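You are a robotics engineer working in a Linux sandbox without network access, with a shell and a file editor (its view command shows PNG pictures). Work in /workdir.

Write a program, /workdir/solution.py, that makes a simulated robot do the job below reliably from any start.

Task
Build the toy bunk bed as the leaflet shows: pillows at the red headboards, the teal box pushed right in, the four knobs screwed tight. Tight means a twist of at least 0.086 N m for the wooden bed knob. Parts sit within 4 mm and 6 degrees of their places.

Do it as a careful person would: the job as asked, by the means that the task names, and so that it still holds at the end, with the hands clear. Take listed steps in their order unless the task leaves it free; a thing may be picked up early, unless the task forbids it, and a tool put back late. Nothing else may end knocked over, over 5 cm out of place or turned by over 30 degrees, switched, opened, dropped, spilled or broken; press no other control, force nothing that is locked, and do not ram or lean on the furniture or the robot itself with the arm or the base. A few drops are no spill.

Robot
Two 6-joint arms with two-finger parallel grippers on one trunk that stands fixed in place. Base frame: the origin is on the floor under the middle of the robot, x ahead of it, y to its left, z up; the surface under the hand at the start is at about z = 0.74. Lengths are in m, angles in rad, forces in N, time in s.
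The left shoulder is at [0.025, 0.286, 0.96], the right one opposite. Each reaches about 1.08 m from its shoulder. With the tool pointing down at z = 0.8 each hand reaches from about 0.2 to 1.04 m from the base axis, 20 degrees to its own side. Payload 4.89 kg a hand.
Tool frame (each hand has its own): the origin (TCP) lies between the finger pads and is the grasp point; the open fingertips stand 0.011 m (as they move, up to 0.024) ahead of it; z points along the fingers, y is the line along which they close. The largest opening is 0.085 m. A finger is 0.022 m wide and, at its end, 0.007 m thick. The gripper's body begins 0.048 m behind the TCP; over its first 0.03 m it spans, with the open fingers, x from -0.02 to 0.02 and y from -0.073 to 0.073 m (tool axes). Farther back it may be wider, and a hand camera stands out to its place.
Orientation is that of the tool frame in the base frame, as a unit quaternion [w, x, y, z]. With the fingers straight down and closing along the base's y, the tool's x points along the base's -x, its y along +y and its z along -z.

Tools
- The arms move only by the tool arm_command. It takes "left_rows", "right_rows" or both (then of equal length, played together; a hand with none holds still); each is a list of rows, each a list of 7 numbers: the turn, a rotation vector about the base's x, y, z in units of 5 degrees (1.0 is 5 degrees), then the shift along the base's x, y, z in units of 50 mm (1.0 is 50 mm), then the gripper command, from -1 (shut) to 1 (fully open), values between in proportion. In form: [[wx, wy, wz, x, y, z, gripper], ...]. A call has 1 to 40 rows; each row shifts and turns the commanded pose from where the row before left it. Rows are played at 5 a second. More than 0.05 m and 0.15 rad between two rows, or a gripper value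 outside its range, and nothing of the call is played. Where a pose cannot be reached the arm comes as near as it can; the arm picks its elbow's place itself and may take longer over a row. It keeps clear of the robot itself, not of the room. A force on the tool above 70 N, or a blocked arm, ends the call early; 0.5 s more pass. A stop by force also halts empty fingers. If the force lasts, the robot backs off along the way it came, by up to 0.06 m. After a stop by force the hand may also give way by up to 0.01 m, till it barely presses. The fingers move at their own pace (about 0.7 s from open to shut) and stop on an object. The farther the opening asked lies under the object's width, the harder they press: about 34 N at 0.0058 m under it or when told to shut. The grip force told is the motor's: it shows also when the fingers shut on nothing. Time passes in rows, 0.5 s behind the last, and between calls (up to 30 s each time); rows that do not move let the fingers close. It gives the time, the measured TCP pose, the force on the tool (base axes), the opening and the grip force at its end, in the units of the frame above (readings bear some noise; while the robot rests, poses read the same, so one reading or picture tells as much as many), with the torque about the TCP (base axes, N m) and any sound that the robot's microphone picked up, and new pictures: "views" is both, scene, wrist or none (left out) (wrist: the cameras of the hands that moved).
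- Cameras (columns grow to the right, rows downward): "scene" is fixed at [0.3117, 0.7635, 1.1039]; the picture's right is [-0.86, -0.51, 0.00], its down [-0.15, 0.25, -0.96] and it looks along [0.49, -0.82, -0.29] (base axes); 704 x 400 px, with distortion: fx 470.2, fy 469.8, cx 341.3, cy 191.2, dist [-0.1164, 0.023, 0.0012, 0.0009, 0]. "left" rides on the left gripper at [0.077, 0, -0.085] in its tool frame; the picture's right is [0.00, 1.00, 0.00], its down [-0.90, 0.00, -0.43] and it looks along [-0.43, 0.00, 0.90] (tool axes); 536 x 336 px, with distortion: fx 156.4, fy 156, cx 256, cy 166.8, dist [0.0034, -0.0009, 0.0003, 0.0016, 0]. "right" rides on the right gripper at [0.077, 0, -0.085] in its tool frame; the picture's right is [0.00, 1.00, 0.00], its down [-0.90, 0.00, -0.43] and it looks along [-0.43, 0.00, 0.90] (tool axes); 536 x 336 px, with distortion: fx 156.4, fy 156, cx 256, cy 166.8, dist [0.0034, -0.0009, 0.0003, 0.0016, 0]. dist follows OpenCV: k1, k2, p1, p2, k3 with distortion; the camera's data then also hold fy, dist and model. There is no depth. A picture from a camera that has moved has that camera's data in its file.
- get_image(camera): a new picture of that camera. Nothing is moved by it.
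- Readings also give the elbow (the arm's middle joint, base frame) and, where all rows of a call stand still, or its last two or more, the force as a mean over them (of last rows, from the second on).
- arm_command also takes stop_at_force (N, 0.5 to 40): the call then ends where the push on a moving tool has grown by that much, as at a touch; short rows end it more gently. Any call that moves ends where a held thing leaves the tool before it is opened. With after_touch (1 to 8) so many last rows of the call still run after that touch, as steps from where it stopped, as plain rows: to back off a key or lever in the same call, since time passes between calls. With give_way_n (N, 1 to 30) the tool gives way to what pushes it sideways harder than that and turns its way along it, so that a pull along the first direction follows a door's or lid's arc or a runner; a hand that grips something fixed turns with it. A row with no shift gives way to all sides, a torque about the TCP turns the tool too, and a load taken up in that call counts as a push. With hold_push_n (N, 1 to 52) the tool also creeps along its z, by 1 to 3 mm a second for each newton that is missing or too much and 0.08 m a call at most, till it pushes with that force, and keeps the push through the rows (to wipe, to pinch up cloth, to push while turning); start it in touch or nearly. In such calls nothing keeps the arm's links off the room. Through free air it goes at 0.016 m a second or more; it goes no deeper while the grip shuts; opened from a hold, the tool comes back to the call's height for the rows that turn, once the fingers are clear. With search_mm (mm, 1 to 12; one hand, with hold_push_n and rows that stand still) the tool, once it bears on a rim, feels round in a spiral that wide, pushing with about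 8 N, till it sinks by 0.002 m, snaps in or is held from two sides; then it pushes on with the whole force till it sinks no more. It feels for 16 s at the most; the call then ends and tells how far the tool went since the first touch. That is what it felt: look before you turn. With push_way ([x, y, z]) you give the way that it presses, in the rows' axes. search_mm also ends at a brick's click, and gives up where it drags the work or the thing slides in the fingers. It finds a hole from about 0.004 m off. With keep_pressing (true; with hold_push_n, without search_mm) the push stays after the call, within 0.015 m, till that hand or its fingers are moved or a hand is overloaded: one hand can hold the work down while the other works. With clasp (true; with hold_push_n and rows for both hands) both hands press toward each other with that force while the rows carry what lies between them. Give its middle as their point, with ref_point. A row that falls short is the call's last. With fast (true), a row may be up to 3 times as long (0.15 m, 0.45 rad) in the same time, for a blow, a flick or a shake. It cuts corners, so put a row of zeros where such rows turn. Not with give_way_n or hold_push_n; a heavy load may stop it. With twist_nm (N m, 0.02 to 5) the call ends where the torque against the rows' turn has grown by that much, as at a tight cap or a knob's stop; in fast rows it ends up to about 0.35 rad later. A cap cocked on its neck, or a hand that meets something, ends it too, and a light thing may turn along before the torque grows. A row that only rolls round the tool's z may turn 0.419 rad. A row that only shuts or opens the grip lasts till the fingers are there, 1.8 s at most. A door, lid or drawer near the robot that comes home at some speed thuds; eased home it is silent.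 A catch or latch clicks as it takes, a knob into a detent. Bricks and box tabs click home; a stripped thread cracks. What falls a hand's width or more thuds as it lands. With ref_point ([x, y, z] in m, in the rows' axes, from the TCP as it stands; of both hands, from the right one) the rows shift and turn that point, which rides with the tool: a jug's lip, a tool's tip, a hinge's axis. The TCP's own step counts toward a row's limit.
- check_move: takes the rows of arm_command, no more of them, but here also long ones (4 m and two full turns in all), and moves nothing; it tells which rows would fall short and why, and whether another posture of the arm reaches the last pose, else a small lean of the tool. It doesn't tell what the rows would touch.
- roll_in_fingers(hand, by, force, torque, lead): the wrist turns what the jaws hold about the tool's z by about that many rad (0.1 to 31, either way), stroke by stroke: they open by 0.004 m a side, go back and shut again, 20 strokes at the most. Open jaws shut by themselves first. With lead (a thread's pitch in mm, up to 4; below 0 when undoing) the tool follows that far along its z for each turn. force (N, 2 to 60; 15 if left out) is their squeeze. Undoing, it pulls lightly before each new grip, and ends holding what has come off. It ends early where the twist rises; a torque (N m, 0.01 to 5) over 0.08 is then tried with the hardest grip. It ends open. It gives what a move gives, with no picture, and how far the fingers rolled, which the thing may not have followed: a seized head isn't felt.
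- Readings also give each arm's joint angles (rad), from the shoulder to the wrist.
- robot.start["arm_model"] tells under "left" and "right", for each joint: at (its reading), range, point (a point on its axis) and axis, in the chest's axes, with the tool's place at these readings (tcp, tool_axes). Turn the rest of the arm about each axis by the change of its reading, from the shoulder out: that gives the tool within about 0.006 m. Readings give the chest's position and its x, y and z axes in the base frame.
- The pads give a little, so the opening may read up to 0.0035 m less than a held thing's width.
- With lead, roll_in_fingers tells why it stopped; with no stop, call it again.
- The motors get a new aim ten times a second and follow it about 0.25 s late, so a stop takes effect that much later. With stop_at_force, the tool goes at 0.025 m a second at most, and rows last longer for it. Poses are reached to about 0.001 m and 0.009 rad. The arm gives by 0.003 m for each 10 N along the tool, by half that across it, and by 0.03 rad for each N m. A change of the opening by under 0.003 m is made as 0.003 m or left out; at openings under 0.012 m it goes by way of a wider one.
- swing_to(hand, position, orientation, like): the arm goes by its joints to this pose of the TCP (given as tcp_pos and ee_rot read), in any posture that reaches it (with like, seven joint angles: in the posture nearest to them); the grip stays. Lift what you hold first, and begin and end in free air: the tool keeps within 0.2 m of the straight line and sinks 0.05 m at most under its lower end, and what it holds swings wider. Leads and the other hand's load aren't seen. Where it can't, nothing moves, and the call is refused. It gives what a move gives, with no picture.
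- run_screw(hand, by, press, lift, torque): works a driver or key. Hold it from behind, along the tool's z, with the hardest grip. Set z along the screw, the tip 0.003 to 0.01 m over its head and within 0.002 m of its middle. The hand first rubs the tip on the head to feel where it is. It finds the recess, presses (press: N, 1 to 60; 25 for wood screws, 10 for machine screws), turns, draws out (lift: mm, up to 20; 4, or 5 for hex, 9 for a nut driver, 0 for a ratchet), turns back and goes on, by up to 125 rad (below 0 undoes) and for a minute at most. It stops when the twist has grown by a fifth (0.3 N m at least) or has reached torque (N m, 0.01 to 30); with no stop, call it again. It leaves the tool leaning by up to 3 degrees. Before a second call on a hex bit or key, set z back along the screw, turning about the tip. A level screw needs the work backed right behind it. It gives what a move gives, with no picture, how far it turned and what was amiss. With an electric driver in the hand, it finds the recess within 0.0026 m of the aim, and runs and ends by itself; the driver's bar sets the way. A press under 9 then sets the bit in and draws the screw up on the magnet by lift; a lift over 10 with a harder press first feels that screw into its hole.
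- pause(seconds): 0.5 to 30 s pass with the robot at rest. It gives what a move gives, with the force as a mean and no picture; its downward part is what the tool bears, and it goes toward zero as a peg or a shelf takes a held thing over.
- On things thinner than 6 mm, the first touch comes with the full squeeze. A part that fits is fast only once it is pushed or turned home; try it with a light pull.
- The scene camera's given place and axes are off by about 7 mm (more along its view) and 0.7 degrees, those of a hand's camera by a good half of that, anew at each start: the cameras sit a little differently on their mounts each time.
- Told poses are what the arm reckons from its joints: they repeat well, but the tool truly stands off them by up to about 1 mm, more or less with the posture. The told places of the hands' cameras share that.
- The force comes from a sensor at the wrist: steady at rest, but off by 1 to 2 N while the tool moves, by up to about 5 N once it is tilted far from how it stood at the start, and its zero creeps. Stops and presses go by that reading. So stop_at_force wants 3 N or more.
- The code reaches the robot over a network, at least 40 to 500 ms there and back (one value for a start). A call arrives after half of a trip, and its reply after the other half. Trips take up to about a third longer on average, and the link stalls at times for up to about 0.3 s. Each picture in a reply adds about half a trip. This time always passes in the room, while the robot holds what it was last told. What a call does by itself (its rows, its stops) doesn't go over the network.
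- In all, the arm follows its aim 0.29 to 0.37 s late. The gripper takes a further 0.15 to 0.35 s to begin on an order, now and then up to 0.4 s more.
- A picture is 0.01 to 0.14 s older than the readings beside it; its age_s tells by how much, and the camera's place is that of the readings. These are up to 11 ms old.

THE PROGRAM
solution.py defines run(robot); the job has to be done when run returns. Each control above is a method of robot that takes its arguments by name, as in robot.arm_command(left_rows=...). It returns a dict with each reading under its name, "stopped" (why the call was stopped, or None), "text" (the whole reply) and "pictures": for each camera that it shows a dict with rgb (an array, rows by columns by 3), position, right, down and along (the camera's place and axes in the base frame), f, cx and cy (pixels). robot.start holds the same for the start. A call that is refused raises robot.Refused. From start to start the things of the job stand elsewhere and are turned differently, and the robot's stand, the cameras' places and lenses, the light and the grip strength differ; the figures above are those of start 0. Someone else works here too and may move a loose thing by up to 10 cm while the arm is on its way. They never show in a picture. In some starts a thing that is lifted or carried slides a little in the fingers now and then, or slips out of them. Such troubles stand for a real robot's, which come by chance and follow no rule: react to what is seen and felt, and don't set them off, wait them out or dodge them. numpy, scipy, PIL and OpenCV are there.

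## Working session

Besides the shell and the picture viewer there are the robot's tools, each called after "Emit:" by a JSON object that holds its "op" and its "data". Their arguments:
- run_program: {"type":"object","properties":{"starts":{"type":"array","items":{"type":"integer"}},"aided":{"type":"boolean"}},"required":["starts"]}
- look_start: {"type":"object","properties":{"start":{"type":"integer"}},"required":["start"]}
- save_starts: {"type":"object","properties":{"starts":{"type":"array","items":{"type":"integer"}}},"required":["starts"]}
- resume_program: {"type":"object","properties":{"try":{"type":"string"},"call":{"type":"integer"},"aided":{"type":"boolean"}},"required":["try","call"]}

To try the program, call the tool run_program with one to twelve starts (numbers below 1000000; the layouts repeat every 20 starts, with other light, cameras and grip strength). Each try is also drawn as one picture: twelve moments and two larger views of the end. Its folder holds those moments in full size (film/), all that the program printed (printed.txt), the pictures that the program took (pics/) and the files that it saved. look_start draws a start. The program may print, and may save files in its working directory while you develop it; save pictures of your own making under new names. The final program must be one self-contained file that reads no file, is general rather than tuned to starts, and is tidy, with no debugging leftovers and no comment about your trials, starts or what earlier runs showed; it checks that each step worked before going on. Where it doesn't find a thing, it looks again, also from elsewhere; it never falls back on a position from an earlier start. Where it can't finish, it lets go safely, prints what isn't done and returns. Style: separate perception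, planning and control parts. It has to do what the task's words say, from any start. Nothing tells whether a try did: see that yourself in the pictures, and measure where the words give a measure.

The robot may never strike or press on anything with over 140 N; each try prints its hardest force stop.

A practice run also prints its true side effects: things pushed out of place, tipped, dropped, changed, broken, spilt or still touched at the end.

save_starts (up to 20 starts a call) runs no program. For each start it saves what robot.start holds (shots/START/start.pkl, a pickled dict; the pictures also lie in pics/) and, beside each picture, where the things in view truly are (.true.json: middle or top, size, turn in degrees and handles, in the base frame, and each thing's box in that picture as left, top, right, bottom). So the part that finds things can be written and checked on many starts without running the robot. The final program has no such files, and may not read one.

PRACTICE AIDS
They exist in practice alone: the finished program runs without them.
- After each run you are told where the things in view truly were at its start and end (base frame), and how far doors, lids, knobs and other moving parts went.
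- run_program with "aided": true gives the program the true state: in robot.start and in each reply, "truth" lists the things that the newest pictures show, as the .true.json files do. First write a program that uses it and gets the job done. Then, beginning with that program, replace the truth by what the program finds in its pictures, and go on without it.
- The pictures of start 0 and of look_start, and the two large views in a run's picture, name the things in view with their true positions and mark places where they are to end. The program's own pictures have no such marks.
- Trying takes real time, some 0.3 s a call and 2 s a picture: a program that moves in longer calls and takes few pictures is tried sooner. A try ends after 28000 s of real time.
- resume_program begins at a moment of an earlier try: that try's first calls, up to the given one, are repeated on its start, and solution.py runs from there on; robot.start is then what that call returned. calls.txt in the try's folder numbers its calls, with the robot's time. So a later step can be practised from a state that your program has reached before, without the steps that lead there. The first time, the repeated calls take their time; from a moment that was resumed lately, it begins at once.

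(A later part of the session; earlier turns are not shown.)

```bash
cd /workdir && cat src/45_finder.py src/50_arm.py
```

```text
# ======================================================================================
# Perception: finding things and following them
# ======================================================================================

@dataclass(order=True)
class Match:
    likeness: float
    pose: np.ndarray = field(compare=False)


UPRIGHT, TOPPLED, SLANTED = range(3)


class Finder:
    """Brings the scene into line with what views show."""

    def __init__(self, scene):
        self.scene = scene
        self.calibrated = self.stock_known = False

    def search_area(self, views, near):
        """The part of the table that lies near a point, or else near any of the views."""
        area = np.zeros_like(self.scene.table)
        for centre, radius in [(view.pose[:3, 3], 0.36) for view in views] if near is None else [(near, 0.15)]:
            cv2.circle(area, cells(centre).astype(int), round(radius / CELL), 1, -1)
        return cv2.dilate(self.scene.table, disc(0.02)) & (area if self.stock_known else 1)

    def shelves(self, kind, area, stance, perched, but):
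        """Heights over the table (mm) at which a thing may rest, each with its region."""
        heights = np.round((self.scene.heights(*but) - TABLE_HEIGHT) / MM)
        lowest, highest = kind.peg * (stance == UPRIGHT), np.inf if kind.pinches else 0
        levels = [level for level, size in zip(*np.unique(heights[area > 0], return_counts=True))
                  if size * CELL ** 2 > 0.002 and lowest <= level <= highest]
        shelves = [(level, heights == level, 0.008) for level in levels]
        if perched:
            shelves += [(level, heights > level - 10, kind.shape.radius) for level in range(8, 190, 18)]
        shelves = [(level, cv2.dilate(region.astype(np.uint8), disc(margin)) & area)
                   for level, region, margin in shelves]
        return [(level, region) for level, region in shelves if region.any()]

    def guesses(self, kind, views, count, near, stance, but):
        """Pairs of a level and a leaning pose in which the views may show a thing of a kind."""
        evidence = Evidence(views, [thing for thing in self.scene.things if thing not in but])
        may_lean = self.stock_known and len(views) > 2
        step = np.clip((0.7 if may_lean else 0.4) / kind.shape.radius, 2, 30)
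        if stance != UPRIGHT:
            rests = kind.slants if stance == SLANTED else kind.rests[0 if kind.peg else 1:]
            ways = [(rest, np.arange(0, 360, step)) for rest in rests]
        elif kind.peg:
            yaws = yaw_of(self.scene.the(RACK).pose) + np.arange(0, 360 / kind.turns, 90)
            ways = [(raised(kind.rests[0], -kind.peg * MM), yaws)]
        else:
            ways = [(kind.rests[0], np.arange(0, 360 / kind.turns, step))]
        shelves, guesses = self.shelves(kind, self.search_area(views, near), stance, may_lean, but), []
        for rest, yaws in ways:
            pattern = template(kind.shape, rest)
            for level, region in shelves:
                found = evidence.guesses(pattern, yaws, TABLE_HEIGHT + level * MM, region, count + 2)
                guesses += [(score, place, rest, pattern) for score, place in found]
        guesses = sorted(guesses, key=lambda guess: -guess[0])[:2 * count + 2 + 6 * (stance != UPRIGHT or may_lean)]
        return [(place @ rest, evidence.leaning(pattern, place) @ rest if may_lean else None)
                for score, place, rest, pattern in guesses if score > max(0.02, 0.3 * guesses[0][0])]

    def match(self, shape, pose, views, leeway, but=(), anchor=None, due=0.01):
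        """Fits a guessed pose to the nearest views, with that leeway about its middle or in an anchor's frame."""
        middle, others = transform(pose, shape.middle), self.scene.bodies(*but)
        views = sorted((view for view in views if view.shows(middle)), key=lambda v: norm(v.pose[:3, 3] - middle))[:4]
        freedoms = [(Freedom(*leeway), frame(middle) if anchor is None else anchor)]
        fit([Sighting(shape, pose, view, others, freedoms) for view in views], (5, 4, 3, 2), (2, 1.5))
        pose = carried_by(freedoms, pose)
        return Match(likeness(shape, pose, views, others, due), pose)

    def matches(self, kind, views, count=1, near=None, stance=UPRIGHT, but=()):
        """Fitted guesses that don't lie inside known things, the best first."""
        def fitted(pose, leeway):
            match = self.match(kind.shape, pose, views, leeway, but, due=min(0.3 + 0.3 * len(views), 1.2))
            return Match(match.likeness - 0.04 * (leeway is TUMBLED), match.pose)

        found = [fitted(pose, leeway) for poses in self.guesses(kind, views, count, near, stance, but)
                 for pose, leeway in zip(poses, (FLAT, TUMBLED)) if pose is not None]
        found = [match for match in found if not self.occupied(kind.shape, match.pose, but)]
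        if found and kind.turns == 1:
            found.append(fitted(max(found).pose @ turn(Z, 180), FLAT))
            leaning = fitted(max(found).pose, TUMBLED)
            if tilt_of(leaning.pose) > 2 and self.calibrated and len(views) > 1:
                found.append(leaning)
        return (Match(match.likeness, self.righted(kind, match.pose, views, but))
                for match in sorted(found, reverse=True) if not self.occupied(kind.shape, match.pose, but))

    def righted(self, kind, pose, views, but=()):
        """A pose, turned end for end if that is where the views show the kind's telltale piece."""
        if kind.telltale is None:
            return pose
        piece, rest = kind.pieces
        here, there = (likeness(piece, pose @ turn(Z, angle), views, [(rest, pose), *self.scene.bodies(*but)])
                       for angle in (0, 180))
        return pose @ turn(Z, 180) if there > 2 * here + 0.05 else pose

    def occupied(self, shape, pose, but=()):
        """Whether a shape would lie inside the table or another thing, or be a mere piece of one like it."""
        points, normals, paints = (values[:300] for values in shape.skin)
        surface, core = transform(pose, points), transform(pose, points - 2.5 * MM * normals)
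        core = core[core[:, 2] > shape.bottom(pose) + 4 * MM]
        for body, place in self.scene.bodies(*but):
            inside = body.gap(transform(inverse(place), core)) < 0
            shared = (body.gap(transform(inverse(place), surface)) < 3 * MM) & np.isin(paints, body.skin[2])
            if inside.mean() > 0.15 or shared.mean() > 0.5:
                return True
        return shape.bottom(pose) < TABLE_HEIGHT - 5 * MM

    def discover(self, kind, views, count=1, least=SEEN):
        """Looks for things of a kind till that many are known, and tells whether they are."""
        missing = count - len(self.scene.of_kind(kind))
        for match in islice(self.matches(kind, views, missing), missing) if missing else ():
            if match.likeness > least:
                self.scene.things.append(Thing(kind, match.pose))
        return len(self.scene.of_kind(kind)) == count

    def take_stock(self, views):
        """Finds the whole kit anew and learns how the cameras sit; gives the names of what is missing."""
        self.scene.things.clear()
        missing = [kind.name for kind in (LOWER_BUNK, RACK) if not self.discover(kind, views, least=0.05)]
        if not missing:
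            self.calibrate(views, (10, 8, 6, 4), (4, 3, 2))
            self.scene.things.clear()
            missing = [kind.name for kind in (RACK, PLAIN_BOARD) if not self.discover(kind, views, least=SEEN / 2)]
        if not missing:
            missing = [kind.name for kind, count in KIT.items() if not self.discover(kind, views, count)]
            self.calibrate(views, (3, 2, 1.5, 1.5))
        self.stock_known = not missing
        return missing

    def calibrate(self, views, *rounds):
        """Fits how the cameras sit on the hands, together with the poses of all things."""
        mounts = {view.camera: Freedom((4, 4, 8), 0.6) for view in views}
        freedoms = {thing: Freedom(*FLAT) for thing in self.scene.things}
        fit([Sighting(thing.shape, thing.pose, view, self.scene.bodies(thing),
                      [(freedom, frame(thing.middle)), (mounts[view.camera], view.pose)])
             for thing, freedom in freedoms.items() for view in views], *rounds)
        for thing, freedom in freedoms.items():
            thing.pose = freedom.about(frame(thing.middle)) @ thing.pose
        for camera, mount in mounts.items():
            camera.correction = camera.correction @ inverse(mount.motion)
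        self.calibrated = True

    def best_match(self, thing, views, anywhere=False):
        """Where the views show a known thing: where it was, or else nearby or anywhere, upright or toppled."""
        group, kind = self.scene.group(thing), thing.kind
        if len(group) > 1:
            solids = [solid.at(inverse(thing.pose) @ part.pose) for part in group for solid in part.shape.solids]
            kind = Kind(kind.name, Shape(solids), kind.pinches)
        standing = thing.kind in (LOWER_BUNK, RACK, PLAIN_BOARD) and tilt_of(thing.pose) < 1
        best = self.match(kind.shape, thing.pose, views, FLAT if standing else TRACKED, group)
        to_beat = best.likeness + 0.05
        enough = 0.72 if anywhere else SURE if len(views) < 3 else (SEEN + SURE) / 2
        for stance in (UPRIGHT, TOPPLED, SLANTED)[:1 if len(group) > 1 else 2 if len(views) < 3 else 3]:
            if best.likeness < enough:
                for match in self.matches(kind, views, 1, None if anywhere else thing.middle, stance, group):
                    merit = match.likeness - 0.04 * (kind.misfit(match.pose, thing.pose)[1] > 100)
                    if merit > to_beat:
                        best, to_beat = match, merit
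                to_beat += 0.03
        return best

    def locate(self, thing, views, expected=True):
        """Notes where a known thing is now, and tells whether the views show it."""
        best = self.best_match(thing, views)
        unmoved = (thing.kind.misfit(best.pose, thing.pose) < (3, 6)).all()
        seen = best.likeness > (SEEN * 0.6 if expected and unmoved else SEEN)
        if seen:
            self.scene.move(thing, self.scene.upheld(thing, self.righted(thing.kind, best.pose, views, [thing])))
            thing.lost = False
        return seen

    def strayed(self, thing, views):
        """Whether the views plainly show a fitted part away from its place; if so, that is noted."""
        if self.likeness(thing, views) > SEEN:
            return False
        best = self.best_match(thing, views)
        off, turned = thing.kind.misfit(best.pose, thing.pose)
        away = best.likeness > SEEN + 0.15 and off > (4 if turned < 100 else thing.shape.radius / MM)
        if away:
            self.scene.move(thing, best.pose)
        return away

    def likeness(self, thing, views):
        return likeness(thing.shape, thing.pose, views, self.scene.bodies(thing))

    def align(self, thing, views, leeway, anchor):
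        """Fits a part, which may move so far in the anchor's frame, together with the bed. The first view rules."""
        bed = self.scene.the(LOWER_BUNK)
        chains = {thing: [(Freedom(*leeway), anchor)]}
        if thing is not bed:
            whole = Freedom((4, 4, 0.1), (0.05, 0.05, 3)), frame(bed.middle)
            chains[bed] = [whole]
            for part in self.scene.of_kind(UPPER_BUNK):
                if part.base and part is not thing:
                    chains[part] = [(Freedom((0.7, 0.7, 0.2), (0.1, 0.1, 0.4)), frame(part.middle)), whole]
        sightings = []
        for view in views:
            arm_error = (Freedom(0.02, 0.01) if view is views[0] else Freedom(0.8, 0.1)), view.pose
            sightings += [Sighting(part.shape, part.pose, view, self.scene.bodies(part), chain + [arm_error])
                          for part, chain in chains.items()]
        fit(sightings)
        poses = {part: carried_by(chain, part.pose) for part, chain in chains.items()}
        for part in sorted(poses, key=lambda member: member is not bed):
            self.scene.move(part, poses[part])

    def follow_load(self, thing, views, grip):
        """Fits how a part sits in the fingers, whose pads meet it at the grip frame, and tells whether it shows."""
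        sags = abs(transform(inverse(grip), thing.middle)[1]) > 0.03
        leeway = (3, 0.3, 3), 5 if thing.kind.round else (3 if sags else 0.4, 4, 0.4)
        believed = thing.pose
        self.align(thing, views, leeway, grip)
        best = Match(self.likeness(thing, views) + 0.05, thing.pose)
        if best.likeness < SURE:
            tips = (0, -14, 14) if thing.kind.round else (0,)
            for across, out, swing, tip in product((0, -6, 6), (0, 8), (0, -8, 8, -18, 18, -30, 30), tips):
                pose = grip @ shift(across, 0, out) @ turn(Y, swing) @ turn(X, tip) @ inverse(grip) @ believed
                best = max(best, self.match(thing.shape, pose, views, leeway, [thing], grip))
            thing.pose = best.pose
            self.align(thing, views, leeway, grip)
        return self.likeness(thing, views) > SEEN / 2

    def follow_drawer(self, thing, views, step):
        """Fits how far a part stands out of its place along its runners, and tells whether it shows."""
        seat, leeway = self.scene.seat(step), ((0.7, 5, 0.1), (0.1, 0.1, 1.5))
        thing.pose = max(self.match(thing.shape, seat @ shift(y=-out), views, leeway, [thing], seat)
                         for out in range(0, 90, 6)).pose
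        self.align(thing, views, leeway, thing.pose)
        return self.likeness(thing, views) > SEEN / 2
# ======================================================================================
# Planning: the arms' reach
# ======================================================================================

FINGERS_DOWN = turn(Y, 180)
ROLL_LIMIT = 172


def hand_pose(position, heading=0.0, pitch=0.0):
    """A tool pose whose camera looks along a heading; pitch tips the fingers that way from straight down."""
    return frame(position) @ turn(Z, heading) @ turn(Y, -pitch) @ FINGERS_DOWN


@dataclass
class Posture:
    angles: np.ndarray      # swing of the shoulder, pitch and lean of the wrist, roll of the tool (degrees)
    elbow: float            # bend of the elbow (degrees)
    chain: np.ndarray       # shoulder, elbow, three wrist points and the hand's root
    easy: bool              # whether the arm can take it with room to spare

    @staticmethod
    def orientation(angles):
        swing, pitch, lean, roll = angles
        return turn(Z, swing) @ turn(Y, pitch) @ turn(X, lean) @ turn(Z, roll) @ FINGERS_DOWN

    def spine(self):
        """Points along the forearm and the wrist."""
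        return np.vstack([np.linspace(a, b, 6) for a, b in zip(self.chain[1:], self.chain[2:])])


class Kinematics:
    """One arm's inverse kinematics, elbow up and wrist down."""

    def __init__(self, start, side):
        chest = frame(start["chest position"], np.array(start["chest axes"]).T)
        model = start["arm_model"][side]
        base, _, _, elbow, wrist, knuckle, flange = transform(chest, model["point"])
        lateral = chest[:3, :3] @ model["axis"][1]
        tool_z = chest[:3, :3] @ np.array(model["tool_axes"])[2]
        centre = flange + tool_z * (tool_z @ (knuckle - flange))
        self.base = base
        self.upper_arm, self.forearm = norm(elbow - base), norm(wrist - elbow)
        self.offset, self.wrist = lateral @ (knuckle - base), norm(centre - knuckle)
        self.hand = norm(transform(chest, model["tcp"]) - centre)

    def solve(self, pose):
        """The posture that comes nearest to a tool pose."""
        centre = pose[:3, 3] - self.hand * pose[:3, 2]
        across = centre - self.base
        swing = np.degrees(np.arctan2(across[1], across[0]) - np.arcsin(self.offset / max(norm(across[:2]), 0.22)))
        wrist_turn = (turn(Z, -swing) @ pose @ FINGERS_DOWN)[:3, :3]
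        pitch, lean, roll = np.degrees([np.arctan2(wrist_turn[0, 2], wrist_turn[2, 2]),
                                        np.arcsin(np.clip(-wrist_turn[1, 2], -1, 1)),
                                        np.arctan2(wrist_turn[1, 0], wrist_turn[1, 1])])
        outward, lateral = turn(Z, swing)[:3, :2].T
        knuckle = centre - self.wrist * (turn(Z, swing) @ turn(Y, pitch))[:3, 0]
        wrist = knuckle - self.offset * lateral
        out, up = outward @ (wrist - self.base), wrist[2] - self.base[2]
        a, b = self.upper_arm, self.forearm
        bend = np.arccos(np.clip((out * out + up * up - a * a - b * b) / (2 * a * b), -1, 1))
        shoulder = np.arctan2(out, up) - np.arctan2(b * np.sin(bend), a + b * np.cos(bend))
        fold = np.degrees(shoulder + bend) - pitch
        easy = (norm(across[:2]) > 0.22 and 18 < np.degrees(bend) < 152 and 25 < fold < 203
                and abs(lean) < 72 and abs(roll) < ROLL_LIMIT)
        elbow = self.base + a * (np.sin(shoulder) * outward + np.cos(shoulder) * Z)
        chain = np.array([self.base, elbow, wrist, knuckle, centre, centre + 0.06 * pose[:3, 2]])
        return Posture(np.array([swing, pitch, lean, roll]), float(np.degrees(bend)), chain, easy)

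    def reaches(self, pose):
        return self.solve(pose).easy

    def roll(self, pose):
        return self.solve(pose).angles[3]

    def limb(self, pose):
        """Points along the forearm, the wrist and the hand, and at its camera."""
        return np.vstack([self.solve(pose).spine(), transform(pose, [(0, 0, 0), (0, 0, -0.08), (0.05, 0, -0.09)])])

    def gap(self, pose, points):
        """How near the arm comes to any of the points."""
        return norm(self.limb(pose)[:, None] - points, axis=2).min()

    def path(self, start, goal, stride=0.04, stride_degrees=7.0):
        """Poses along a straight line, turning the way the wrist can."""
        first, last = self.solve(start), self.solve(goal)
        by_joints = norm(last.angles - first.angles) > 20
        sweep = np.abs(last.angles - first.angles).sum() if by_joints else degrees_between(start, goal)
        count = int(max(1, np.ceil(distance(start, goal) / stride), np.ceil(sweep / stride_degrees)))
        poses = []
        for share in np.arange(1, count + 1) / count:
            if by_joints:
                rotation = Posture.orientation(first.angles + share * (last.angles - first.angles))
            else:
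                rotation = spin(share * rotvec_between(start, goal)) @ start
            poses.append(frame(start[:3, 3] + share * (goal[:3, 3] - start[:3, 3]), rotation[:3, :3]))
        return poses
```

```bash
cd /workdir && cat src/60_planner.py src/70_arms.py
```

```text
# ======================================================================================
# Planning: grasps, routes, viewpoints and places
# ======================================================================================

HOVER = 0.07                # how high above a grasp the hand stops to look
SURVEY_HEIGHT = 1.02
LOOKING_PLACES = [(0.6, 0.05), (0.45, -0.06), (0.76, 0.16), (0.45, 0.16), (0.76, -0.06)]    # they cover the arms' reach
ARMS_APART = 0.18
SHOULDER_ROOM = 0.31        # a forearm keeps this far from the axis that the other arm's shoulder swings about
STEEPEST = 62               # the tool's largest tilt from straight down (degrees)
BOX_LANE = (-85.5, -40.5)   # how far out of its place the box is set down, and let go (mm)

# Ever tighter ways to fit a hand in: extra opening (mm), room around its body (mm), and what that costs.
SQUEEZES = [(14, 10, 0.0), (10, 5, 0.6), (6, 1.5, 1.8)]


@dataclass
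class Grasp:
    tool: np.ndarray        # the tool's pose in the part's frame
    reach: float            # how far ahead of the TCP the pads meet the part
    width: float            # mm
    cost: float


@dataclass
class Transfer:
    hand: object
    grasp: Grasp
    goal: np.ndarray        # the part's pose at the end
    slide: np.ndarray       # how it is moved on from there
    cost: float
    opening: float = 0.0    # mm, on the way to the part


def steepness(tool):
    return 180 - tilt_of(tool)


def backed_off(tool, length):
    """A tool pose moved as nearly upward as it can be without moving the way that the fingers close."""
    return moved(tool, length * unit(Z - tool[2, 1] * tool[:3, 1]))


def letting_go(width):
    """The opening (mm) that frees a part of that width."""
    return max(width + 8, 15)


def grasps(kind, pose):
    """The ways to take a thing that lies at a pose, with the pads off what it lies on."""
    for rank, pinch in enumerate(kind.pinches):
        point, tip = np.array(pinch.point) * MM, finger_reach(pinch.width * MM)
        reach = tip - pinch.bite * MM
        pad_ends = np.array(list(product(span(11 * MM), span((pinch.width / 2 + 7.5) * MM), [tip])))
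        lowest = max(kind.shape.bottom(pose) + 1.8 * MM, transform(pose, point)[2] - (pinch.bite + 1) * MM
                     - abs(pose[2, :3] @ pinch.axis) * pad_ends[:, 1].max())
        ahead = X if pinch.axis[2] else -Z
        for closing, swing in product((pinch.axis, -pinch.axis), range(0, 360, 15)):
            axes = np.column_stack([np.cross(closing, ahead), closing, ahead])
            tool = pose @ frame(point, axes) @ turn(Y, swing) @ frame(-reach * Z)
            if steepness(tool) < STEEPEST:
                tool = inverse(pose) @ raised(tool, max(0, lowest - transform(tool, pad_ends)[:, 2].min()))
                across, _, along = transform(inverse(tool), point)
                if abs(across) < 10 * MM and along < tip + 1.5 * MM:
                    yield Grasp(tool, reach, pinch.width, 0 if kind.round else 0.5 * (rank // (kind.turns // 4 + 1)))


class Planner:
    def __init__(self, scene, hands):
        self.scene, self.hands = scene, hands
        self.tried = []         # the (hand, tool pose) pairs of all grasps so far

    def skyline(self, margin, *but):
        return cv2.dilate(np.maximum(self.scene.heights(*but), self.scene.surroundings), disc(margin))

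    def cloud(self, *but):
        """Points on all other things."""
        return np.vstack([transform(pose, np.vstack([shape.skin[0], shape.corners]))
                          for shape, pose in self.scene.bodies(*but)])

    def fits(self, tool, opening, cloud, room, finger_room=0.5):
        """Whether the hand can come down to a pose, with so many millimetres of room around body and fingers."""
        gripper = gripper_shape(round(opening))
        corners = transform(tool, gripper.points)
        if (corners[:, 2] < read_map(self.scene.surroundings, corners) + 0.5 * MM).any():
            return False
        near = (cloud > corners.min(0) - 0.012).all(1) & (cloud[:, :2] < corners[:, :2].max(0) + 0.012).all(1)
        points, way = transform(inverse(tool), cloud[near]), (inverse(tool) @ backed_off(tool, 1))[:3, 3]
        return not any(solid.sweeps(points, way, (finger_room if index < 4 else room) * MM)
                       for index, solid in enumerate(gripper.solids))

    def open_air(self, tool, openings):
        """The lowest pose on the way to a tool pose at which the hand has plenty of room with these openings."""
        cloud, poses = self.cloud(), [backed_off(tool, length) for length in HOVER + np.arange(0, 0.15, 0.02)]
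        return next((pose for pose in poses if all(self.fits(pose, mm, cloud, 7, 7) for mm in openings)), poses[-1])

    def strain(self, hand, tool, skyline):
        """How awkward a tool pose is for an arm; infinite if it is out of reach."""
        posture = hand.kinematics.solve(tool)
        if not posture.easy or hand.sign * tool[1, 3] < -0.27:
            return np.inf
        spine, shoulder = posture.spine(), self.hands[hand is self.hands[0]].kinematics.base
        if ((spine[:, 2] < read_map(skyline, spine) + 0.055).any()
                or norm((spine - shoulder)[:, :2], axis=1).min() < SHOULDER_ROOM):
            return np.inf
        _, pitch, lean, roll = posture.angles
        across = max(0, -hand.sign * posture.chain[4, 1])
        return ((steepness(tool) / 30) ** 2 + abs(lean) / 90 + max(0, pitch) / 90 + (roll / 200) ** 2
                + max(0, 45 - posture.elbow) / 30 + 2 * across)

    def distrust(self, hand, tool):
        """What it costs to try the very same grasp again."""
        return 1.5 * sum(other is hand and distance(tool, pose) < 0.006 and degrees_between(tool, pose) < 20
                         for other, pose in self.tried)

    def transfer(self, thing, goals, start=None, tolls=None, steepest=STEEPEST, slide=np.eye(4)):
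        """The best way to bring a thing to one of the goal poses, and on by a slide, in one grasp; or None.

        Tolls are what each of the goals costs.
        """
        start = thing.pose if start is None else start
        goals = list(zip(goals, tolls or [0] * len(goals)))
        skyline, options = self.skyline(0.05, thing), []
        for grasp in grasps(thing.kind, start):
            wanted = [(goal, toll) for goal, toll in goals if steepness(goal @ grasp.tool) < steepest]
            for hand in self.hands if wanted else ():
                take = start @ grasp.tool
                cost = grasp.cost + self.strain(hand, take, skyline) + self.distrust(hand, take)
                for goal, toll in wanted if cost < np.inf else ():
                    crossing = max(0, hand.sign * (goal - start)[1, 3])
                    total = cost + toll + 8 * crossing + self.strain(hand, goal @ grasp.tool, skyline)
                    options.append(Transfer(hand, grasp, goal, slide, total))
        best, others = None, self.cloud(thing)
        for plan in sorted(options, key=lambda option: option.cost):
            bound = best.cost if best else np.inf
            if plan.cost < bound and self.squeeze_in(plan, thing, start, others) and plan.cost < bound:
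                best = plan
        return best

    def squeeze_in(self, plan, thing, start, others):
        """Tells whether the hand has room for a transfer, and notes in it the opening and the cost of that."""
        tool, own = plan.grasp.tool, transform(start, thing.shape.skin[0])
        take, leave = start @ tool, plan.goal @ tool
        for slack, room, extra in SQUEEZES:
            plan.opening = min(plan.grasp.width + slack, 85)
            if (self.fits(take, plan.opening, own, 1) and self.fits(take, plan.opening, others, room)
                    and all(self.fits(end, letting_go(plan.grasp.width), others, room)
                            for end in (leave, plan.goal @ plan.slide @ tool))):
                plan.cost += extra
                route = self.route(plan.hand, backed_off(take, HOVER), raised(leave, HOVER), thing, inverse(tool))
                return all(map(plan.hand.kinematics.reaches, route))
        return False

    def stopover(self, thing, goals, **wishes):
        """A transfer to a free spot that leaves a thing one regrasp nearer to the goals; or None."""
        rests = [rest for rest in thing.kind.rests[bool(thing.kind.peg):] if tilt_of(rest) < tilt_of(thing.pose) + 30]
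        halts = [(0.5 * rank + 8 * thing.shape.top(rest), spot @ turn(Z, yaw) @ rest)
                 for rank, spot in enumerate(self.free_spots(thing)) for rest, yaw in product(rests, range(0, 360, 45))]
        for _ in range(3):
            onward = [(toll, halt, self.transfer(thing, goals, halt, **wishes)) for toll, halt in halts]
            good = sorted(((toll + plan.cost, halt) for toll, halt, plan in onward if plan), key=lambda pair: pair[0])
            plan = self.transfer(thing, [halt for _, halt in good], tolls=[cost for cost, _ in good])
            if plan or not good:
                return plan
            halts = [(toll, halt) for toll, halt, plan in onward if not plan]
            goals, wishes = [halt for _, halt in good[:12]], {"tolls": [cost for cost, _ in good[:12]]}
        return None

    def drag(self, thing):
        """A hand, its pose with shut fingers on a thing, and the shift that draws the thing into the open; or None."""
        points, clearance = transform(thing.pose, thing.shape.skin[0]), self.clearance(thing, above=thing.middle[2])
        upward = points[(thing.shape.skin[1] @ thing.pose[2, :3] > 0.7) & (points[:, 2] > thing.middle[2])]
        touch = upward[(norm((upward - thing.middle)[:, :2], axis=1) - 4 * upward[:, 2]).argmin()]
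        shifts = [0.04 * turn(Z, bearing)[:3, 0] for bearing in range(0, 360, 15)]
        pull = max(shifts, key=lambda way: sum(read_map(clearance, points + k * way).min() for k in (0.3, 0.6, 1, 1.3)))
        cloud, skyline = self.cloud(thing), self.skyline(0.05, thing)
        tools = [hand_pose(touch, heading, pitch) @ turn(Z, roll) @ frame(-finger_reach(0) * Z)
                 for pitch, roll, heading in product((0, 20, 40), (0, 90, 180, 270), range(0, 360, 30))]
        tools = [raised(tool, 0.012 * np.sin(np.radians(steepness(tool)))) for tool in tools]
        options = [(self.strain(hand, tool, skyline) + self.distrust(hand, tool), hand, tool)
                   for hand in self.hands for tool in tools]
        for cost, hand, tool in sorted(options, key=lambda option: option[0]):
            if cost < np.inf and self.fits(tool, 0, cloud, 3) and self.fits(moved(tool, pull), 0, cloud, 3):
                return hand, tool, pull
        return None

    def route(self, hand, start, goal, load=None, hold=None):
        """Tool poses that lead up, across over everything, and down to the goal."""
        skyline, points = self.skyline(0.028, load), gripper_shape(85).points
        if load:
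            points = np.vstack([points, transform(hold, np.vstack([load.shape.skin[0][:150], load.shape.corners]))])
        across = [start] + hand.kinematics.path(start, goal)
        spots = np.array([transform(tool, points) for tool in across])
        heights = np.array([tool[2, 3] for tool in across])
        needed = heights + np.maximum((read_map(skyline, spots) + 0.025 - spots[..., 2]).max(1), 0)
        order = np.arange(len(needed))
        needed = (needed - 0.027 * np.abs(order[:, None] - order)).max(1)
        needed = np.minimum(np.maximum.accumulate(needed), np.maximum.accumulate(needed[::-1])[::-1])
        across = [raised(tool, lift) for tool, lift in zip(across, needed - heights)]
        return hand.kinematics.path(start, across[0]) + across + across[-1:] + hand.kinematics.path(across[-1], goal)

    def lookout(self, hand, point, busy):
        """A pose from which a hand watches a point from its own side, clear of the other's (hand, pose) pairs."""
        skyline = self.skyline(0.02)

        def safe(tool):
            corners = transform(tool, gripper_shape(15).points)
            return (hand.kinematics.reaches(tool) and tool[0, 3] > 0.28
                    and read_map(self.scene.unknown, tool[:3, 3]) < 0.05
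                    and (corners[:, 2] > read_map(skyline, corners) + 0.01).all())

        tools = [frame((*point[:2], TABLE_HEIGHT + lift)) @ turn(Z, hand.sign * bearing) @ frame(hand.sign * reach * Y)
                 @ turn(X, -18 * hand.sign) @ FINGERS_DOWN
                 for reach, lift, bearing in product((0.27, 0.33, 0.42), (0.22, 0.28), (25, 10, -5, 45, -25, 65))]
        parked = hand_pose((0.33, hand.sign * 0.36, 1.08), -25 * hand.sign)
        taken = np.vstack([other.kinematics.limb(tool) for other, tool in busy])
        return max([*filter(safe, tools), parked], key=lambda tool: min(hand.kinematics.gap(tool, taken), ARMS_APART))

    def overview(self):
        """Poses from which the hands see the whole table."""
        return {hand: hand_pose((0.5, 0.035 + hand.sign * 0.185, 1.08), 0, 12) for hand in self.hands}

    def survey(self, point):
        """Sets of poses from which both hands look at the surroundings of a point from all sides."""
        x, y = np.clip(point[:2], (0.45, -0.06), (0.76, 0.16))
        stations = (-0.1, 0.2, 0, 15), (0, 0.2, -90, 0), (0.06, 0.2, 0, -15), (0, 0.18, 90, -8)
        for ahead, aside, heading, pitch in stations:
            poses = {}
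            for hand in self.hands:
                tool = hand_pose((x + ahead, y + hand.sign * aside, SURVEY_HEIGHT), hand.sign * heading, pitch)
                nearer = (moved(tool, -back * X) for back in np.arange(0, 0.3, 0.02))
                poses[hand] = next((pose for pose in nearer if hand.kinematics.reaches(pose)), hand.home)
            yield poses

    def close_looks(self, hand, point):
        """Poses from which a hand sees a point from near by, from different sides."""
        height = max(point[2] + 0.07, read_map(self.skyline(0.08), point) + 0.015)
        tools = [hand_pose((*point[:2], height), heading) @ shift(x=25) for heading in (-100, 0, 100)]
        return [tool for tool in tools if hand.kinematics.reaches(tool)]

    def clearance(self, *but, above=TABLE_HEIGHT + MM):
        """A map of the distance to the nearest edge of the table or thing that stands above a height."""
        free = (self.scene.heights(*but) < above) & (self.scene.table > 0)
        return CELL * cv2.distanceTransform(free.astype(np.uint8), cv2.DIST_L2, 5)

    def building_site(self):
        """A pose for the lower bunk that both hands reach, its front to the robot, with room for sliding the box in."""
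        clearance = self.clearance(*self.scene.group(self.scene.the(LOWER_BUNK)))
        needed = np.array([(x, y, 0) for x in range(-95, 96, 19) for y in (-60, 0, 43)]
                          + [(x, y, 0) for x in (-75, -5) for y in (-85, -110)]) * MM

        def merit(site):
            room = read_map(clearance, transform(site, needed)).min()
            return min(room, 0.06) - 0.1 * norm(site[:2, 3] - (0.52, 0.03))

        return max((frame((x, y, TABLE_HEIGHT)) @ turn(Z, -90)
                    for x in np.arange(0.41, 0.7, 0.01) for y in np.arange(-0.15, 0.2, 0.01)), key=merit)

    def free_spots(self, thing):
        """Open places on the table, in easy reach and not far from a thing; the best comes first."""
        spots = np.array(list(product(np.arange(0.38, 0.8, 0.01), np.arange(-0.3, 0.35, 0.01), [TABLE_HEIGHT])))
        room = read_map(self.clearance(thing), spots) - thing.shape.radius
        crowding = np.mean([read_map(self.skyline(margin, thing), spots) for margin in (0.08, 0.14, 0.2)], axis=0)
        merit = np.minimum(room, 0.05) - 0.3 * crowding - 0.05 * norm(spots - thing.middle, axis=1)
        for _ in range(3):
            best = spots[merit.argmax()]
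            yield frame(best)
            merit[(norm(spots - best, axis=1) < 0.12) | (room < 0.005)] = -np.inf
            if merit.max() == -np.inf:
                return
# ======================================================================================
# Control: the arms
# ======================================================================================

MOST_ROWS = 40
EMPTY = 3.0                 # shut fingers with a smaller opening (mm) hold nothing


class Trouble(Exception):
    """Something didn't go as meant; the step may be tried again after a look around."""


class Hand:
    def __init__(self, start, side):
        self.side, self.sign = side, 1 if side == "left" else -1
        self.kinematics, self.camera = Kinematics(start, side), Camera()
        self.asked_opening = 85.0
        self.load = self.grasp = None
        self.hold = np.eye(4)           # the load's pose in the tool frame
        self.read(start)
        self.home = self.pose

    def read(self, reply):
        w, *xyz = reply[f"{self.side}_ee_rot"]
        self.pose = frame(reply[f"{self.side}_tcp_pos"], Rotation.from_quat([*xyz, w]).as_matrix())
        self.twist = reply[f"{self.side}_wrist_torque"][2]
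        self.opening = reply[f"{self.side}_opening"] / MM
        self.squeeze = reply[f"{self.side}_grasp_force"]
        if self.load:
            self.load.pose = self.pose @ self.hold

    def tool_for(self, pose):
        """The tool pose that puts the load at a pose."""
        return pose @ inverse(self.hold)

    def rows(self, path):
        return [[*map(float, np.degrees(rotvec_between(a, b)) / 5), *map(float, (b - a)[:3, 3] / 0.05),
                 float(self.asked_opening / 42.5 - 1)] for a, b in zip([self.pose] + path, path)]

    def unload(self):
        thing, self.load = self.load, None
        thing.carried = False
        return thing


class Arms:
    def __init__(self, robot):
        self.robot = robot
        self.hands = [Hand(robot.start, side) for side in ("left", "right")]

    def other(self, hand):
        return self.hands[hand is self.hands[0]]

    def look(self, *hands):
        blockers = [(gripper_shape(round(np.clip(hand.opening, 0, 85))), hand.pose) for hand in self.hands]
        return [View(self.robot.get_image(camera=hand.side)["pictures"][hand.side], hand.camera, blockers)
                for hand in hands or self.hands]

    def play(self, paths, **options):
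        """Moves hands through their lists of poses together; gives the reason if that is cut short."""
        length = max(map(len, paths.values()))
        rows = {f"{hand.side}_rows": hand.rows(path + path[-1:] * (length - len(path))) for hand, path in paths.items()}
        for first in range(0, length, MOST_ROWS):
            try:
                reply = self.robot.arm_command(**{name: part[first:first + MOST_ROWS] for name, part in rows.items()},
                                               **options)
            except self.robot.Refused as refusal:
                raise Trouble(f"a move was refused: {refusal}") from refusal
            for hand in self.hands:
                hand.read(reply)
            for hand in self.hands:
                if hand.load and hand.opening < max(hand.grasp.width - 6, EMPTY):
                    thing = hand.unload()
                    thing.pose, thing.lost = raised(thing.pose, TABLE_HEIGHT - thing.shape.bottom(thing.pose)), True
                    raise Trouble(f"the {thing.kind.name} slipped out of the fingers")
            if reply["stopped"]:
                return reply["stopped"]
        return None

    def follow(self, paths):
        """Moves hands through free air and lets them come to rest."""
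        stopped = self.play({hand: path + path[-1:] for hand, path in paths.items()})
        if stopped:
            raise Trouble(f"a move was stopped: {stopped}")
        for hand, path in paths.items():
            if distance(hand.pose, path[-1]) > 0.012:
                raise Trouble(f"the {hand.side} hand fell short")

    def move(self, hand, goal):
        self.follow({hand: hand.kinematics.path(hand.pose, goal)})

    def feel(self, hand, goal, force=5, stride=0.005):
        """Moves slowly till the goal or a touch, and tells whether the way was free."""
        return not self.play({hand: hand.kinematics.path(hand.pose, goal, stride, 3) + [goal]}, stop_at_force=force)

    def jiggle(self, hand):
        """Rubs round in a small circle with a light push, so that a load which bears on a rim drops in."""
        low = raised(hand.pose, -1.2 * MM)
        self.play({hand: [moved(low, 2.2 * MM * turn(Z, angle)[:3, 0]) for angle in range(0, 390, 30)] + [low]})

    def grip(self, hand, opening):
        """Opens the fingers to so many millimetres, or shuts them."""
        hand.asked_opening = opening
        for _ in range(3):
            if abs(hand.opening - opening) > 2 and (opening or hand.squeeze < 10):
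                self.play({hand: [hand.pose]})
```

```bash
cd /workdir && cat src/75_handler.py src/78_screwing.py
```

```text
# ======================================================================================
# Control: looking at things and handling them
# ======================================================================================

class Handler:
    def __init__(self, robot):
        self.arms, self.scene = Arms(robot), Scene()
        self.finder, self.planner = Finder(self.scene), Planner(self.scene, self.arms.hands)

    # ---- getting about ----

    def travel(self, hand, goal):
        """Moves a hand to a pose, over everything on the table."""
        if distance(hand.pose, goal) > 0.003 or degrees_between(hand.pose, goal) > 1:
            self.arms.follow({hand: self.planner.route(hand, hand.pose, goal, hand.load, hand.hold)})

    def rise(self, hand):
        """Lifts a hand above everything, as far as its arm reaches."""
        lift = SURVEY_HEIGHT + 0.1 * np.sin(np.radians(steepness(hand.pose))) ** 2 - hand.pose[2, 3]
        path = hand.kinematics.path(hand.pose, raised(hand.pose, max(lift, 0)), 0.03)
        self.arms.play({hand: [hand.pose, *takewhile(hand.kinematics.reaches, path)]})

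    def make_way(self, hand, point, poses):
        """Has the other hand watch a point, out of the way of this hand's poses."""
        watcher = self.arms.other(hand)
        lookout = self.planner.lookout(watcher, point, [(hand, pose) for pose in poses])
        gap = watcher.kinematics.gap(lookout, hand.kinematics.limb(hand.pose))
        if min(gap, hand.sign * (hand.pose - lookout)[1, 3] + 0.1) < ARMS_APART:
            self.travel(hand, self.planner.lookout(hand, point, [(watcher, lookout), (watcher, watcher.pose)]))
        self.travel(watcher, lookout)
        self.arms.grip(watcher, 15)

    def hover(self, hand, tool, opening):
        """Brings an empty hand over a tool pose with the fingers at an opening; close to things it feels its way."""
        self.travel(hand, self.planner.open_air(tool, (hand.asked_opening, opening)))
        self.arms.grip(hand, opening)
        if distance(hand.pose, tool) > HOVER + 0.01 and not self.arms.feel(hand, backed_off(tool, HOVER)):
            raise Trouble("the hand met something on its way down")

    def bring(self, hand, pose):
        """Carries the load to a pose; the other hand first makes way for that, and then comes near to watch."""
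        for _ in range(2):
            self.make_way(hand, pose[:3, 3], [hand.pose, hand.tool_for(pose)])
            self.travel(hand, hand.tool_for(pose))

    def hand_for(self, point):
        """The hand on whose side a point lies."""
        return max(self.arms.hands, key=lambda hand: hand.sign * point[1])

    def hand_near(self, thing):
        return min(self.arms.hands, key=lambda hand: distance(hand.pose, thing.pose))

    # ---- looking ----

    def take_stock(self):
        """Finds the whole kit and the free room on the table."""
        views = self.arms.look() + self.visit(self.planner.overview())
        self.finder.discover(LOWER_BUNK, views, least=0.05)
        for point in [thing.middle for thing in self.scene.things] + LOOKING_PLACES:
            closer = self.survey(point)
            missing = self.finder.take_stock(closer)
            views += closer
            if not missing:
                self.scene.note_table(views)
                return
        raise Trouble(f"not found: {', '.join(missing)}")

    def survey(self, point):
        """Views of a point's surroundings from all sides."""
        for hand in self.arms.hands:
            self.rise(hand)
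        return [view for poses in self.planner.survey(point) for view in self.visit(poses)]

    def visit(self, poses):
        self.arms.play({hand: hand.kinematics.path(hand.pose, pose) + [pose] for hand, pose in poses.items()})
        return self.arms.look()

    def track_down(self, thing, views):
        """Takes a close look at what is most like a lost thing in the views, and tells whether that is it."""
        suspect = self.finder.best_match(thing, views, anywhere=True)
        if suspect.likeness < SEEN / 3:
            return False
        believed = thing.pose
        self.scene.move(thing, suspect.pose)
        if suspect.likeness < SURE:
            hand = self.hand_for(thing.middle)
            poses = self.planner.close_looks(hand, thing.middle)
            for pose in poses:
                self.make_way(hand, thing.middle, poses)
                self.travel(hand, pose)
                views = self.arms.look(hand) + views
        if self.finder.locate(thing, views, expected=False):
            return True
        self.scene.move(thing, believed)
        return False

    def look_at_bed(self, hand):
        """Views from this hand and the other; if the bed has been shifted, it is followed."""
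        views, bed = self.arms.look(hand, self.arms.other(hand)), self.scene.the(LOWER_BUNK)
        if not bed.carried and not self.finder.locate(bed, views):
            raise Trouble("the bed isn't where it was")
        return views

    def check_load(self, hand, views):
        """Sees how the load sits in the fingers."""
        if not self.finder.follow_load(hand.load, views, hand.pose @ frame(hand.grasp.reach * Z)):
            raise Trouble(f"the {hand.load.kind.name} doesn't show in the fingers")
        righted = self.finder.righted(hand.load.kind, hand.load.pose, views, [hand.load])
        hand.hold = inverse(hand.pose) @ righted
        if degrees_between(righted, hand.load.pose) > 90:
            raise Trouble(f"the {hand.load.kind.name} is the wrong way round")

    # ---- taking and setting down ----

    def fetch(self, thing, goals, **wishes):
        """Takes a thing so that it can be brought to one of the goals, regrasping it on the table if need be."""
        for _ in range(9):
            plan = self.planner.transfer(thing, goals, **wishes)
            stopover = None if plan else self.planner.stopover(thing, goals, **wishes)
            if not plan and not stopover:
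                self.drag_out(thing)
            elif self.pick(thing, plan or stopover):
                if plan:
                    return plan
                self.set_down(stopover.hand, stopover.goal)
        raise Trouble(f"the {thing.kind.name} could not be taken")

    def drag_out(self, thing):
        """Draws a thing that the fingers can't get around into the open, with a fingertip on top of it."""
        plan = self.planner.drag(thing)
        if not plan:
            raise Trouble(f"no hand can get at the {thing.kind.name} as it lies")
        hand, tool, pull = plan
        self.planner.tried.append((hand, tool))
        self.make_way(hand, thing.middle, [tool, moved(tool, pull)])
        self.hover(hand, tool, 0)
        if not self.arms.feel(hand, backed_off(tool, 0.008)):
            raise Trouble(f"the fingers met something on their way to the {thing.kind.name}")
        self.arms.feel(hand, raised(tool, -0.012), 4, 0.003)
        self.arms.feel(hand, raised(hand.pose, -1.5 * MM), 10)
        self.arms.feel(hand, moved(hand.pose, pull - MM * Z), 10)
        self.arms.feel(hand, raised(hand.pose, HOVER), 10)
        thing.pose = moved(thing.pose, pull)
        if not self.finder.locate(thing, self.arms.look()):
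            raise Trouble(f"the {thing.kind.name} didn't follow the finger")

    def pick(self, thing, plan):
        """Takes a thing as planned and lifts it; or tells that it has moved, so that a new plan is needed."""
        hand, planned, tool = plan.hand, thing.pose, plan.grasp.tool
        self.planner.tried.append((hand, planned @ tool))
        self.make_way(hand, (plan.goal @ tool)[:3, 3], [planned @ tool, plan.goal @ tool])
        self.hover(hand, planned @ tool, plan.opening)
        for _ in range(2):
            if not self.finder.locate(thing, self.arms.look(hand)):
                raise Trouble(f"the {thing.kind.name} isn't where it was")
            if (thing.kind.misfit(thing.pose, planned) > (6, 10)).any():
                self.arms.feel(hand, backed_off(planned @ tool, HOVER), 10)
                return False
            thing.pose = thing.kind.turned_like(thing.pose, planned)
            if not self.arms.feel(hand, thing.pose @ tool) and distance(hand.pose, thing.pose @ tool) > 3 * MM:
                raise Trouble(f"the fingers met something on their way to the {thing.kind.name}")
        self.arms.grip(hand, 0)
        if abs(hand.opening - plan.grasp.width) > 4:
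            raise Trouble(f"the fingers didn't close on the {thing.kind.name}")
        hand.load, hand.grasp, hand.hold = thing, plan.grasp, inverse(tool)
        thing.carried = True
        if not self.arms.feel(hand, raised(hand.pose, (thing.kind.peg + 15) * MM), 20):
            raise Trouble(f"the {thing.kind.name} didn't come free")
        return True

    def release(self, hand):
        thing = hand.unload()
        self.arms.grip(hand, min(letting_go(hand.opening), 85))
        self.arms.feel(hand, backed_off(hand.pose, 0.045), 10)
        return thing

    def set_down(self, hand, goal):
        """Sets the load on the table at a pose."""
        self.bring(hand, raised(goal, 0.03))
        self.check_load(hand, self.arms.look(hand, self.arms.other(hand)))
        self.arms.feel(hand, hand.tool_for(raised(goal, 0.008)))
        self.arms.feel(hand, hand.tool_for(raised(goal, -0.002)), 4, 0.002)
        thing = self.release(hand)
        thing.pose = goal
        if not self.finder.locate(thing, self.arms.look()):
            raise Trouble(f"the {thing.kind.name} didn't stay where it was set down")

    def put_aside(self, hand):
        """Lowers the load on to a free spot however it hangs."""
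        self.arms.grip(hand, 0)
        self.arms.feel(hand, raised(hand.pose, 0.035), 20)
        thing, spot = hand.load, next(self.planner.free_spots(hand.load))
        low = moved(hand.pose, (*(spot[:2, 3] - thing.middle[:2]), TABLE_HEIGHT - thing.shape.bottom(thing.pose)))
        self.make_way(hand, spot[:3, 3], [low])
        self.travel(hand, raised(low, 0.06))
        self.arms.feel(hand, raised(low, -0.03), 4)
        self.release(hand)

    def let_go(self):
        """Sets down what the hands still hold, and lifts them clear."""
        for hand in self.arms.hands:
            if hand.load:
                with suppress(Trouble):
                    self.put_aside(hand)
            if hand.load:
                with suppress(Trouble):
                    self.arms.feel(hand, raised(hand.pose, TABLE_HEIGHT - hand.load.shape.bottom(hand.load.pose)), 4)
                    self.release(hand)
            if hand.asked_opening == 0:
                self.arms.grip(hand, min(letting_go(hand.opening), 85))
            self.rise(hand)
# ======================================================================================
# Control: screwing a knob on
# ======================================================================================

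THREAD_LEAD = 1.25 * MM
THREAD_LENGTH = 7.6         # mm
STROKE_END = 155            # the wrist's roll at either end of a stroke (degrees)
SNUG, TIGHT = 0.045, 0.13   # N m: the twist that tells that a knob bears, and the twist it is given


class Screwing:
    """Turns a knob on its dowel, stroke by stroke, till it is tight."""

    def __init__(self, arms, hand, knob):
        self.arms, self.hand, self.knob = arms, hand, knob
        self.thread_left = 0.0      # as far as that is known
        self.idle_twists = []       # what the wrist's sensor reads while nothing is being turned

    def twist(self):
        return self.hand.twist - np.mean(self.idle_twists[-9:])

    def ball(self):
        return transform(self.knob.pose, KNOB_BALL * MM * Z)

    def tool(self, roll):
        """The upright tool pose around the knob with the wrist at a roll."""
        pinch = KNOB.pinches[0]
        tool = hand_pose(self.ball() + (finger_reach(pinch.width * MM) - pinch.bite * MM) * Z)
        return tool @ turn(Z, self.hand.kinematics.roll(tool) - roll)

    def room(self):
        """The degrees that are left of a stroke."""
        return self.hand.kinematics.roll(self.hand.pose) + STROKE_END

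    def turn(self, degrees, step, **options):
        """Turns clockwise, sinking with the thread; gives the reason if that is cut short."""
        before, axis = self.room(), frame(self.ball() if step <= 8 else self.hand.pose[:3, 3])
        angles = np.linspace(0, degrees, int(np.ceil(degrees / step)) + 1)[1:]
        path = [raised(axis @ turn(Z, -angle) @ inverse(axis) @ self.hand.pose, -THREAD_LEAD * angle / 360)
                for angle in angles]
        stopped = self.arms.play({self.hand: path}, **options)
        sunk = THREAD_LEAD * (before - self.room()) / 360
        self.knob.pose, self.thread_left = raised(self.knob.pose, -sunk), self.thread_left - sunk
        return stopped

    def regrip(self):
        """Lets go, winds the wrist back and takes hold again."""
        hand, back = self.hand, 2 * STROKE_END - self.room()
        self.arms.grip(hand, 31)
        self.idle_twists.append(hand.twist)
        path = [hand.pose @ turn(Z, -angle) for angle in np.linspace(0, back, int(abs(back) / 22) + 2)[1:]]
        self.arms.play({hand: path + hand.kinematics.path(path[-1], self.tool(STROKE_END))})
        self.idle_twists.append(hand.twist)
        self.arms.grip(hand, 0)
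        self.idle_twists.append(hand.twist)
        if abs(hand.opening - 2 * KNOB_RADIUS) > 3:
            raise Trouble("the knob isn't on its dowel")

    def start(self):
        """Gives the knob its first turn with the grip that it was brought in, however that leans."""
        self.thread_left = THREAD_LENGTH * MM
        self.turn(np.clip(self.room(), 8, 240), 8, twist_nm=2 * SNUG)

    def finish(self):
        """Runs the knob down, slowly near the end, and tightens it."""
        for _ in range(16):
            self.regrip()
            pace = 20 if self.thread_left > 1.5 * THREAD_LEAD else 11
            if (self.turn(self.room(), pace, twist_nm=1.5 * SNUG) or self.twist() > SNUG) and self.tighten():
                return
        raise Trouble("the knob doesn't get tight")

    def tighten(self):
        """Turns on by small steps while the knob bears, and tells whether it got tight."""
        twists = [0.0]
        while len(twists) < 20 and (len(twists) < 6 or max(twists[-3:]) > SNUG):
            if self.room() < -8:
                self.regrip()
            self.turn(4, 2)
            twists.append(self.twist())
            if min(twists[-2:]) > TIGHT:
                return True
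        return np.median(twists[-5:]) > 0.8 * TIGHT
```

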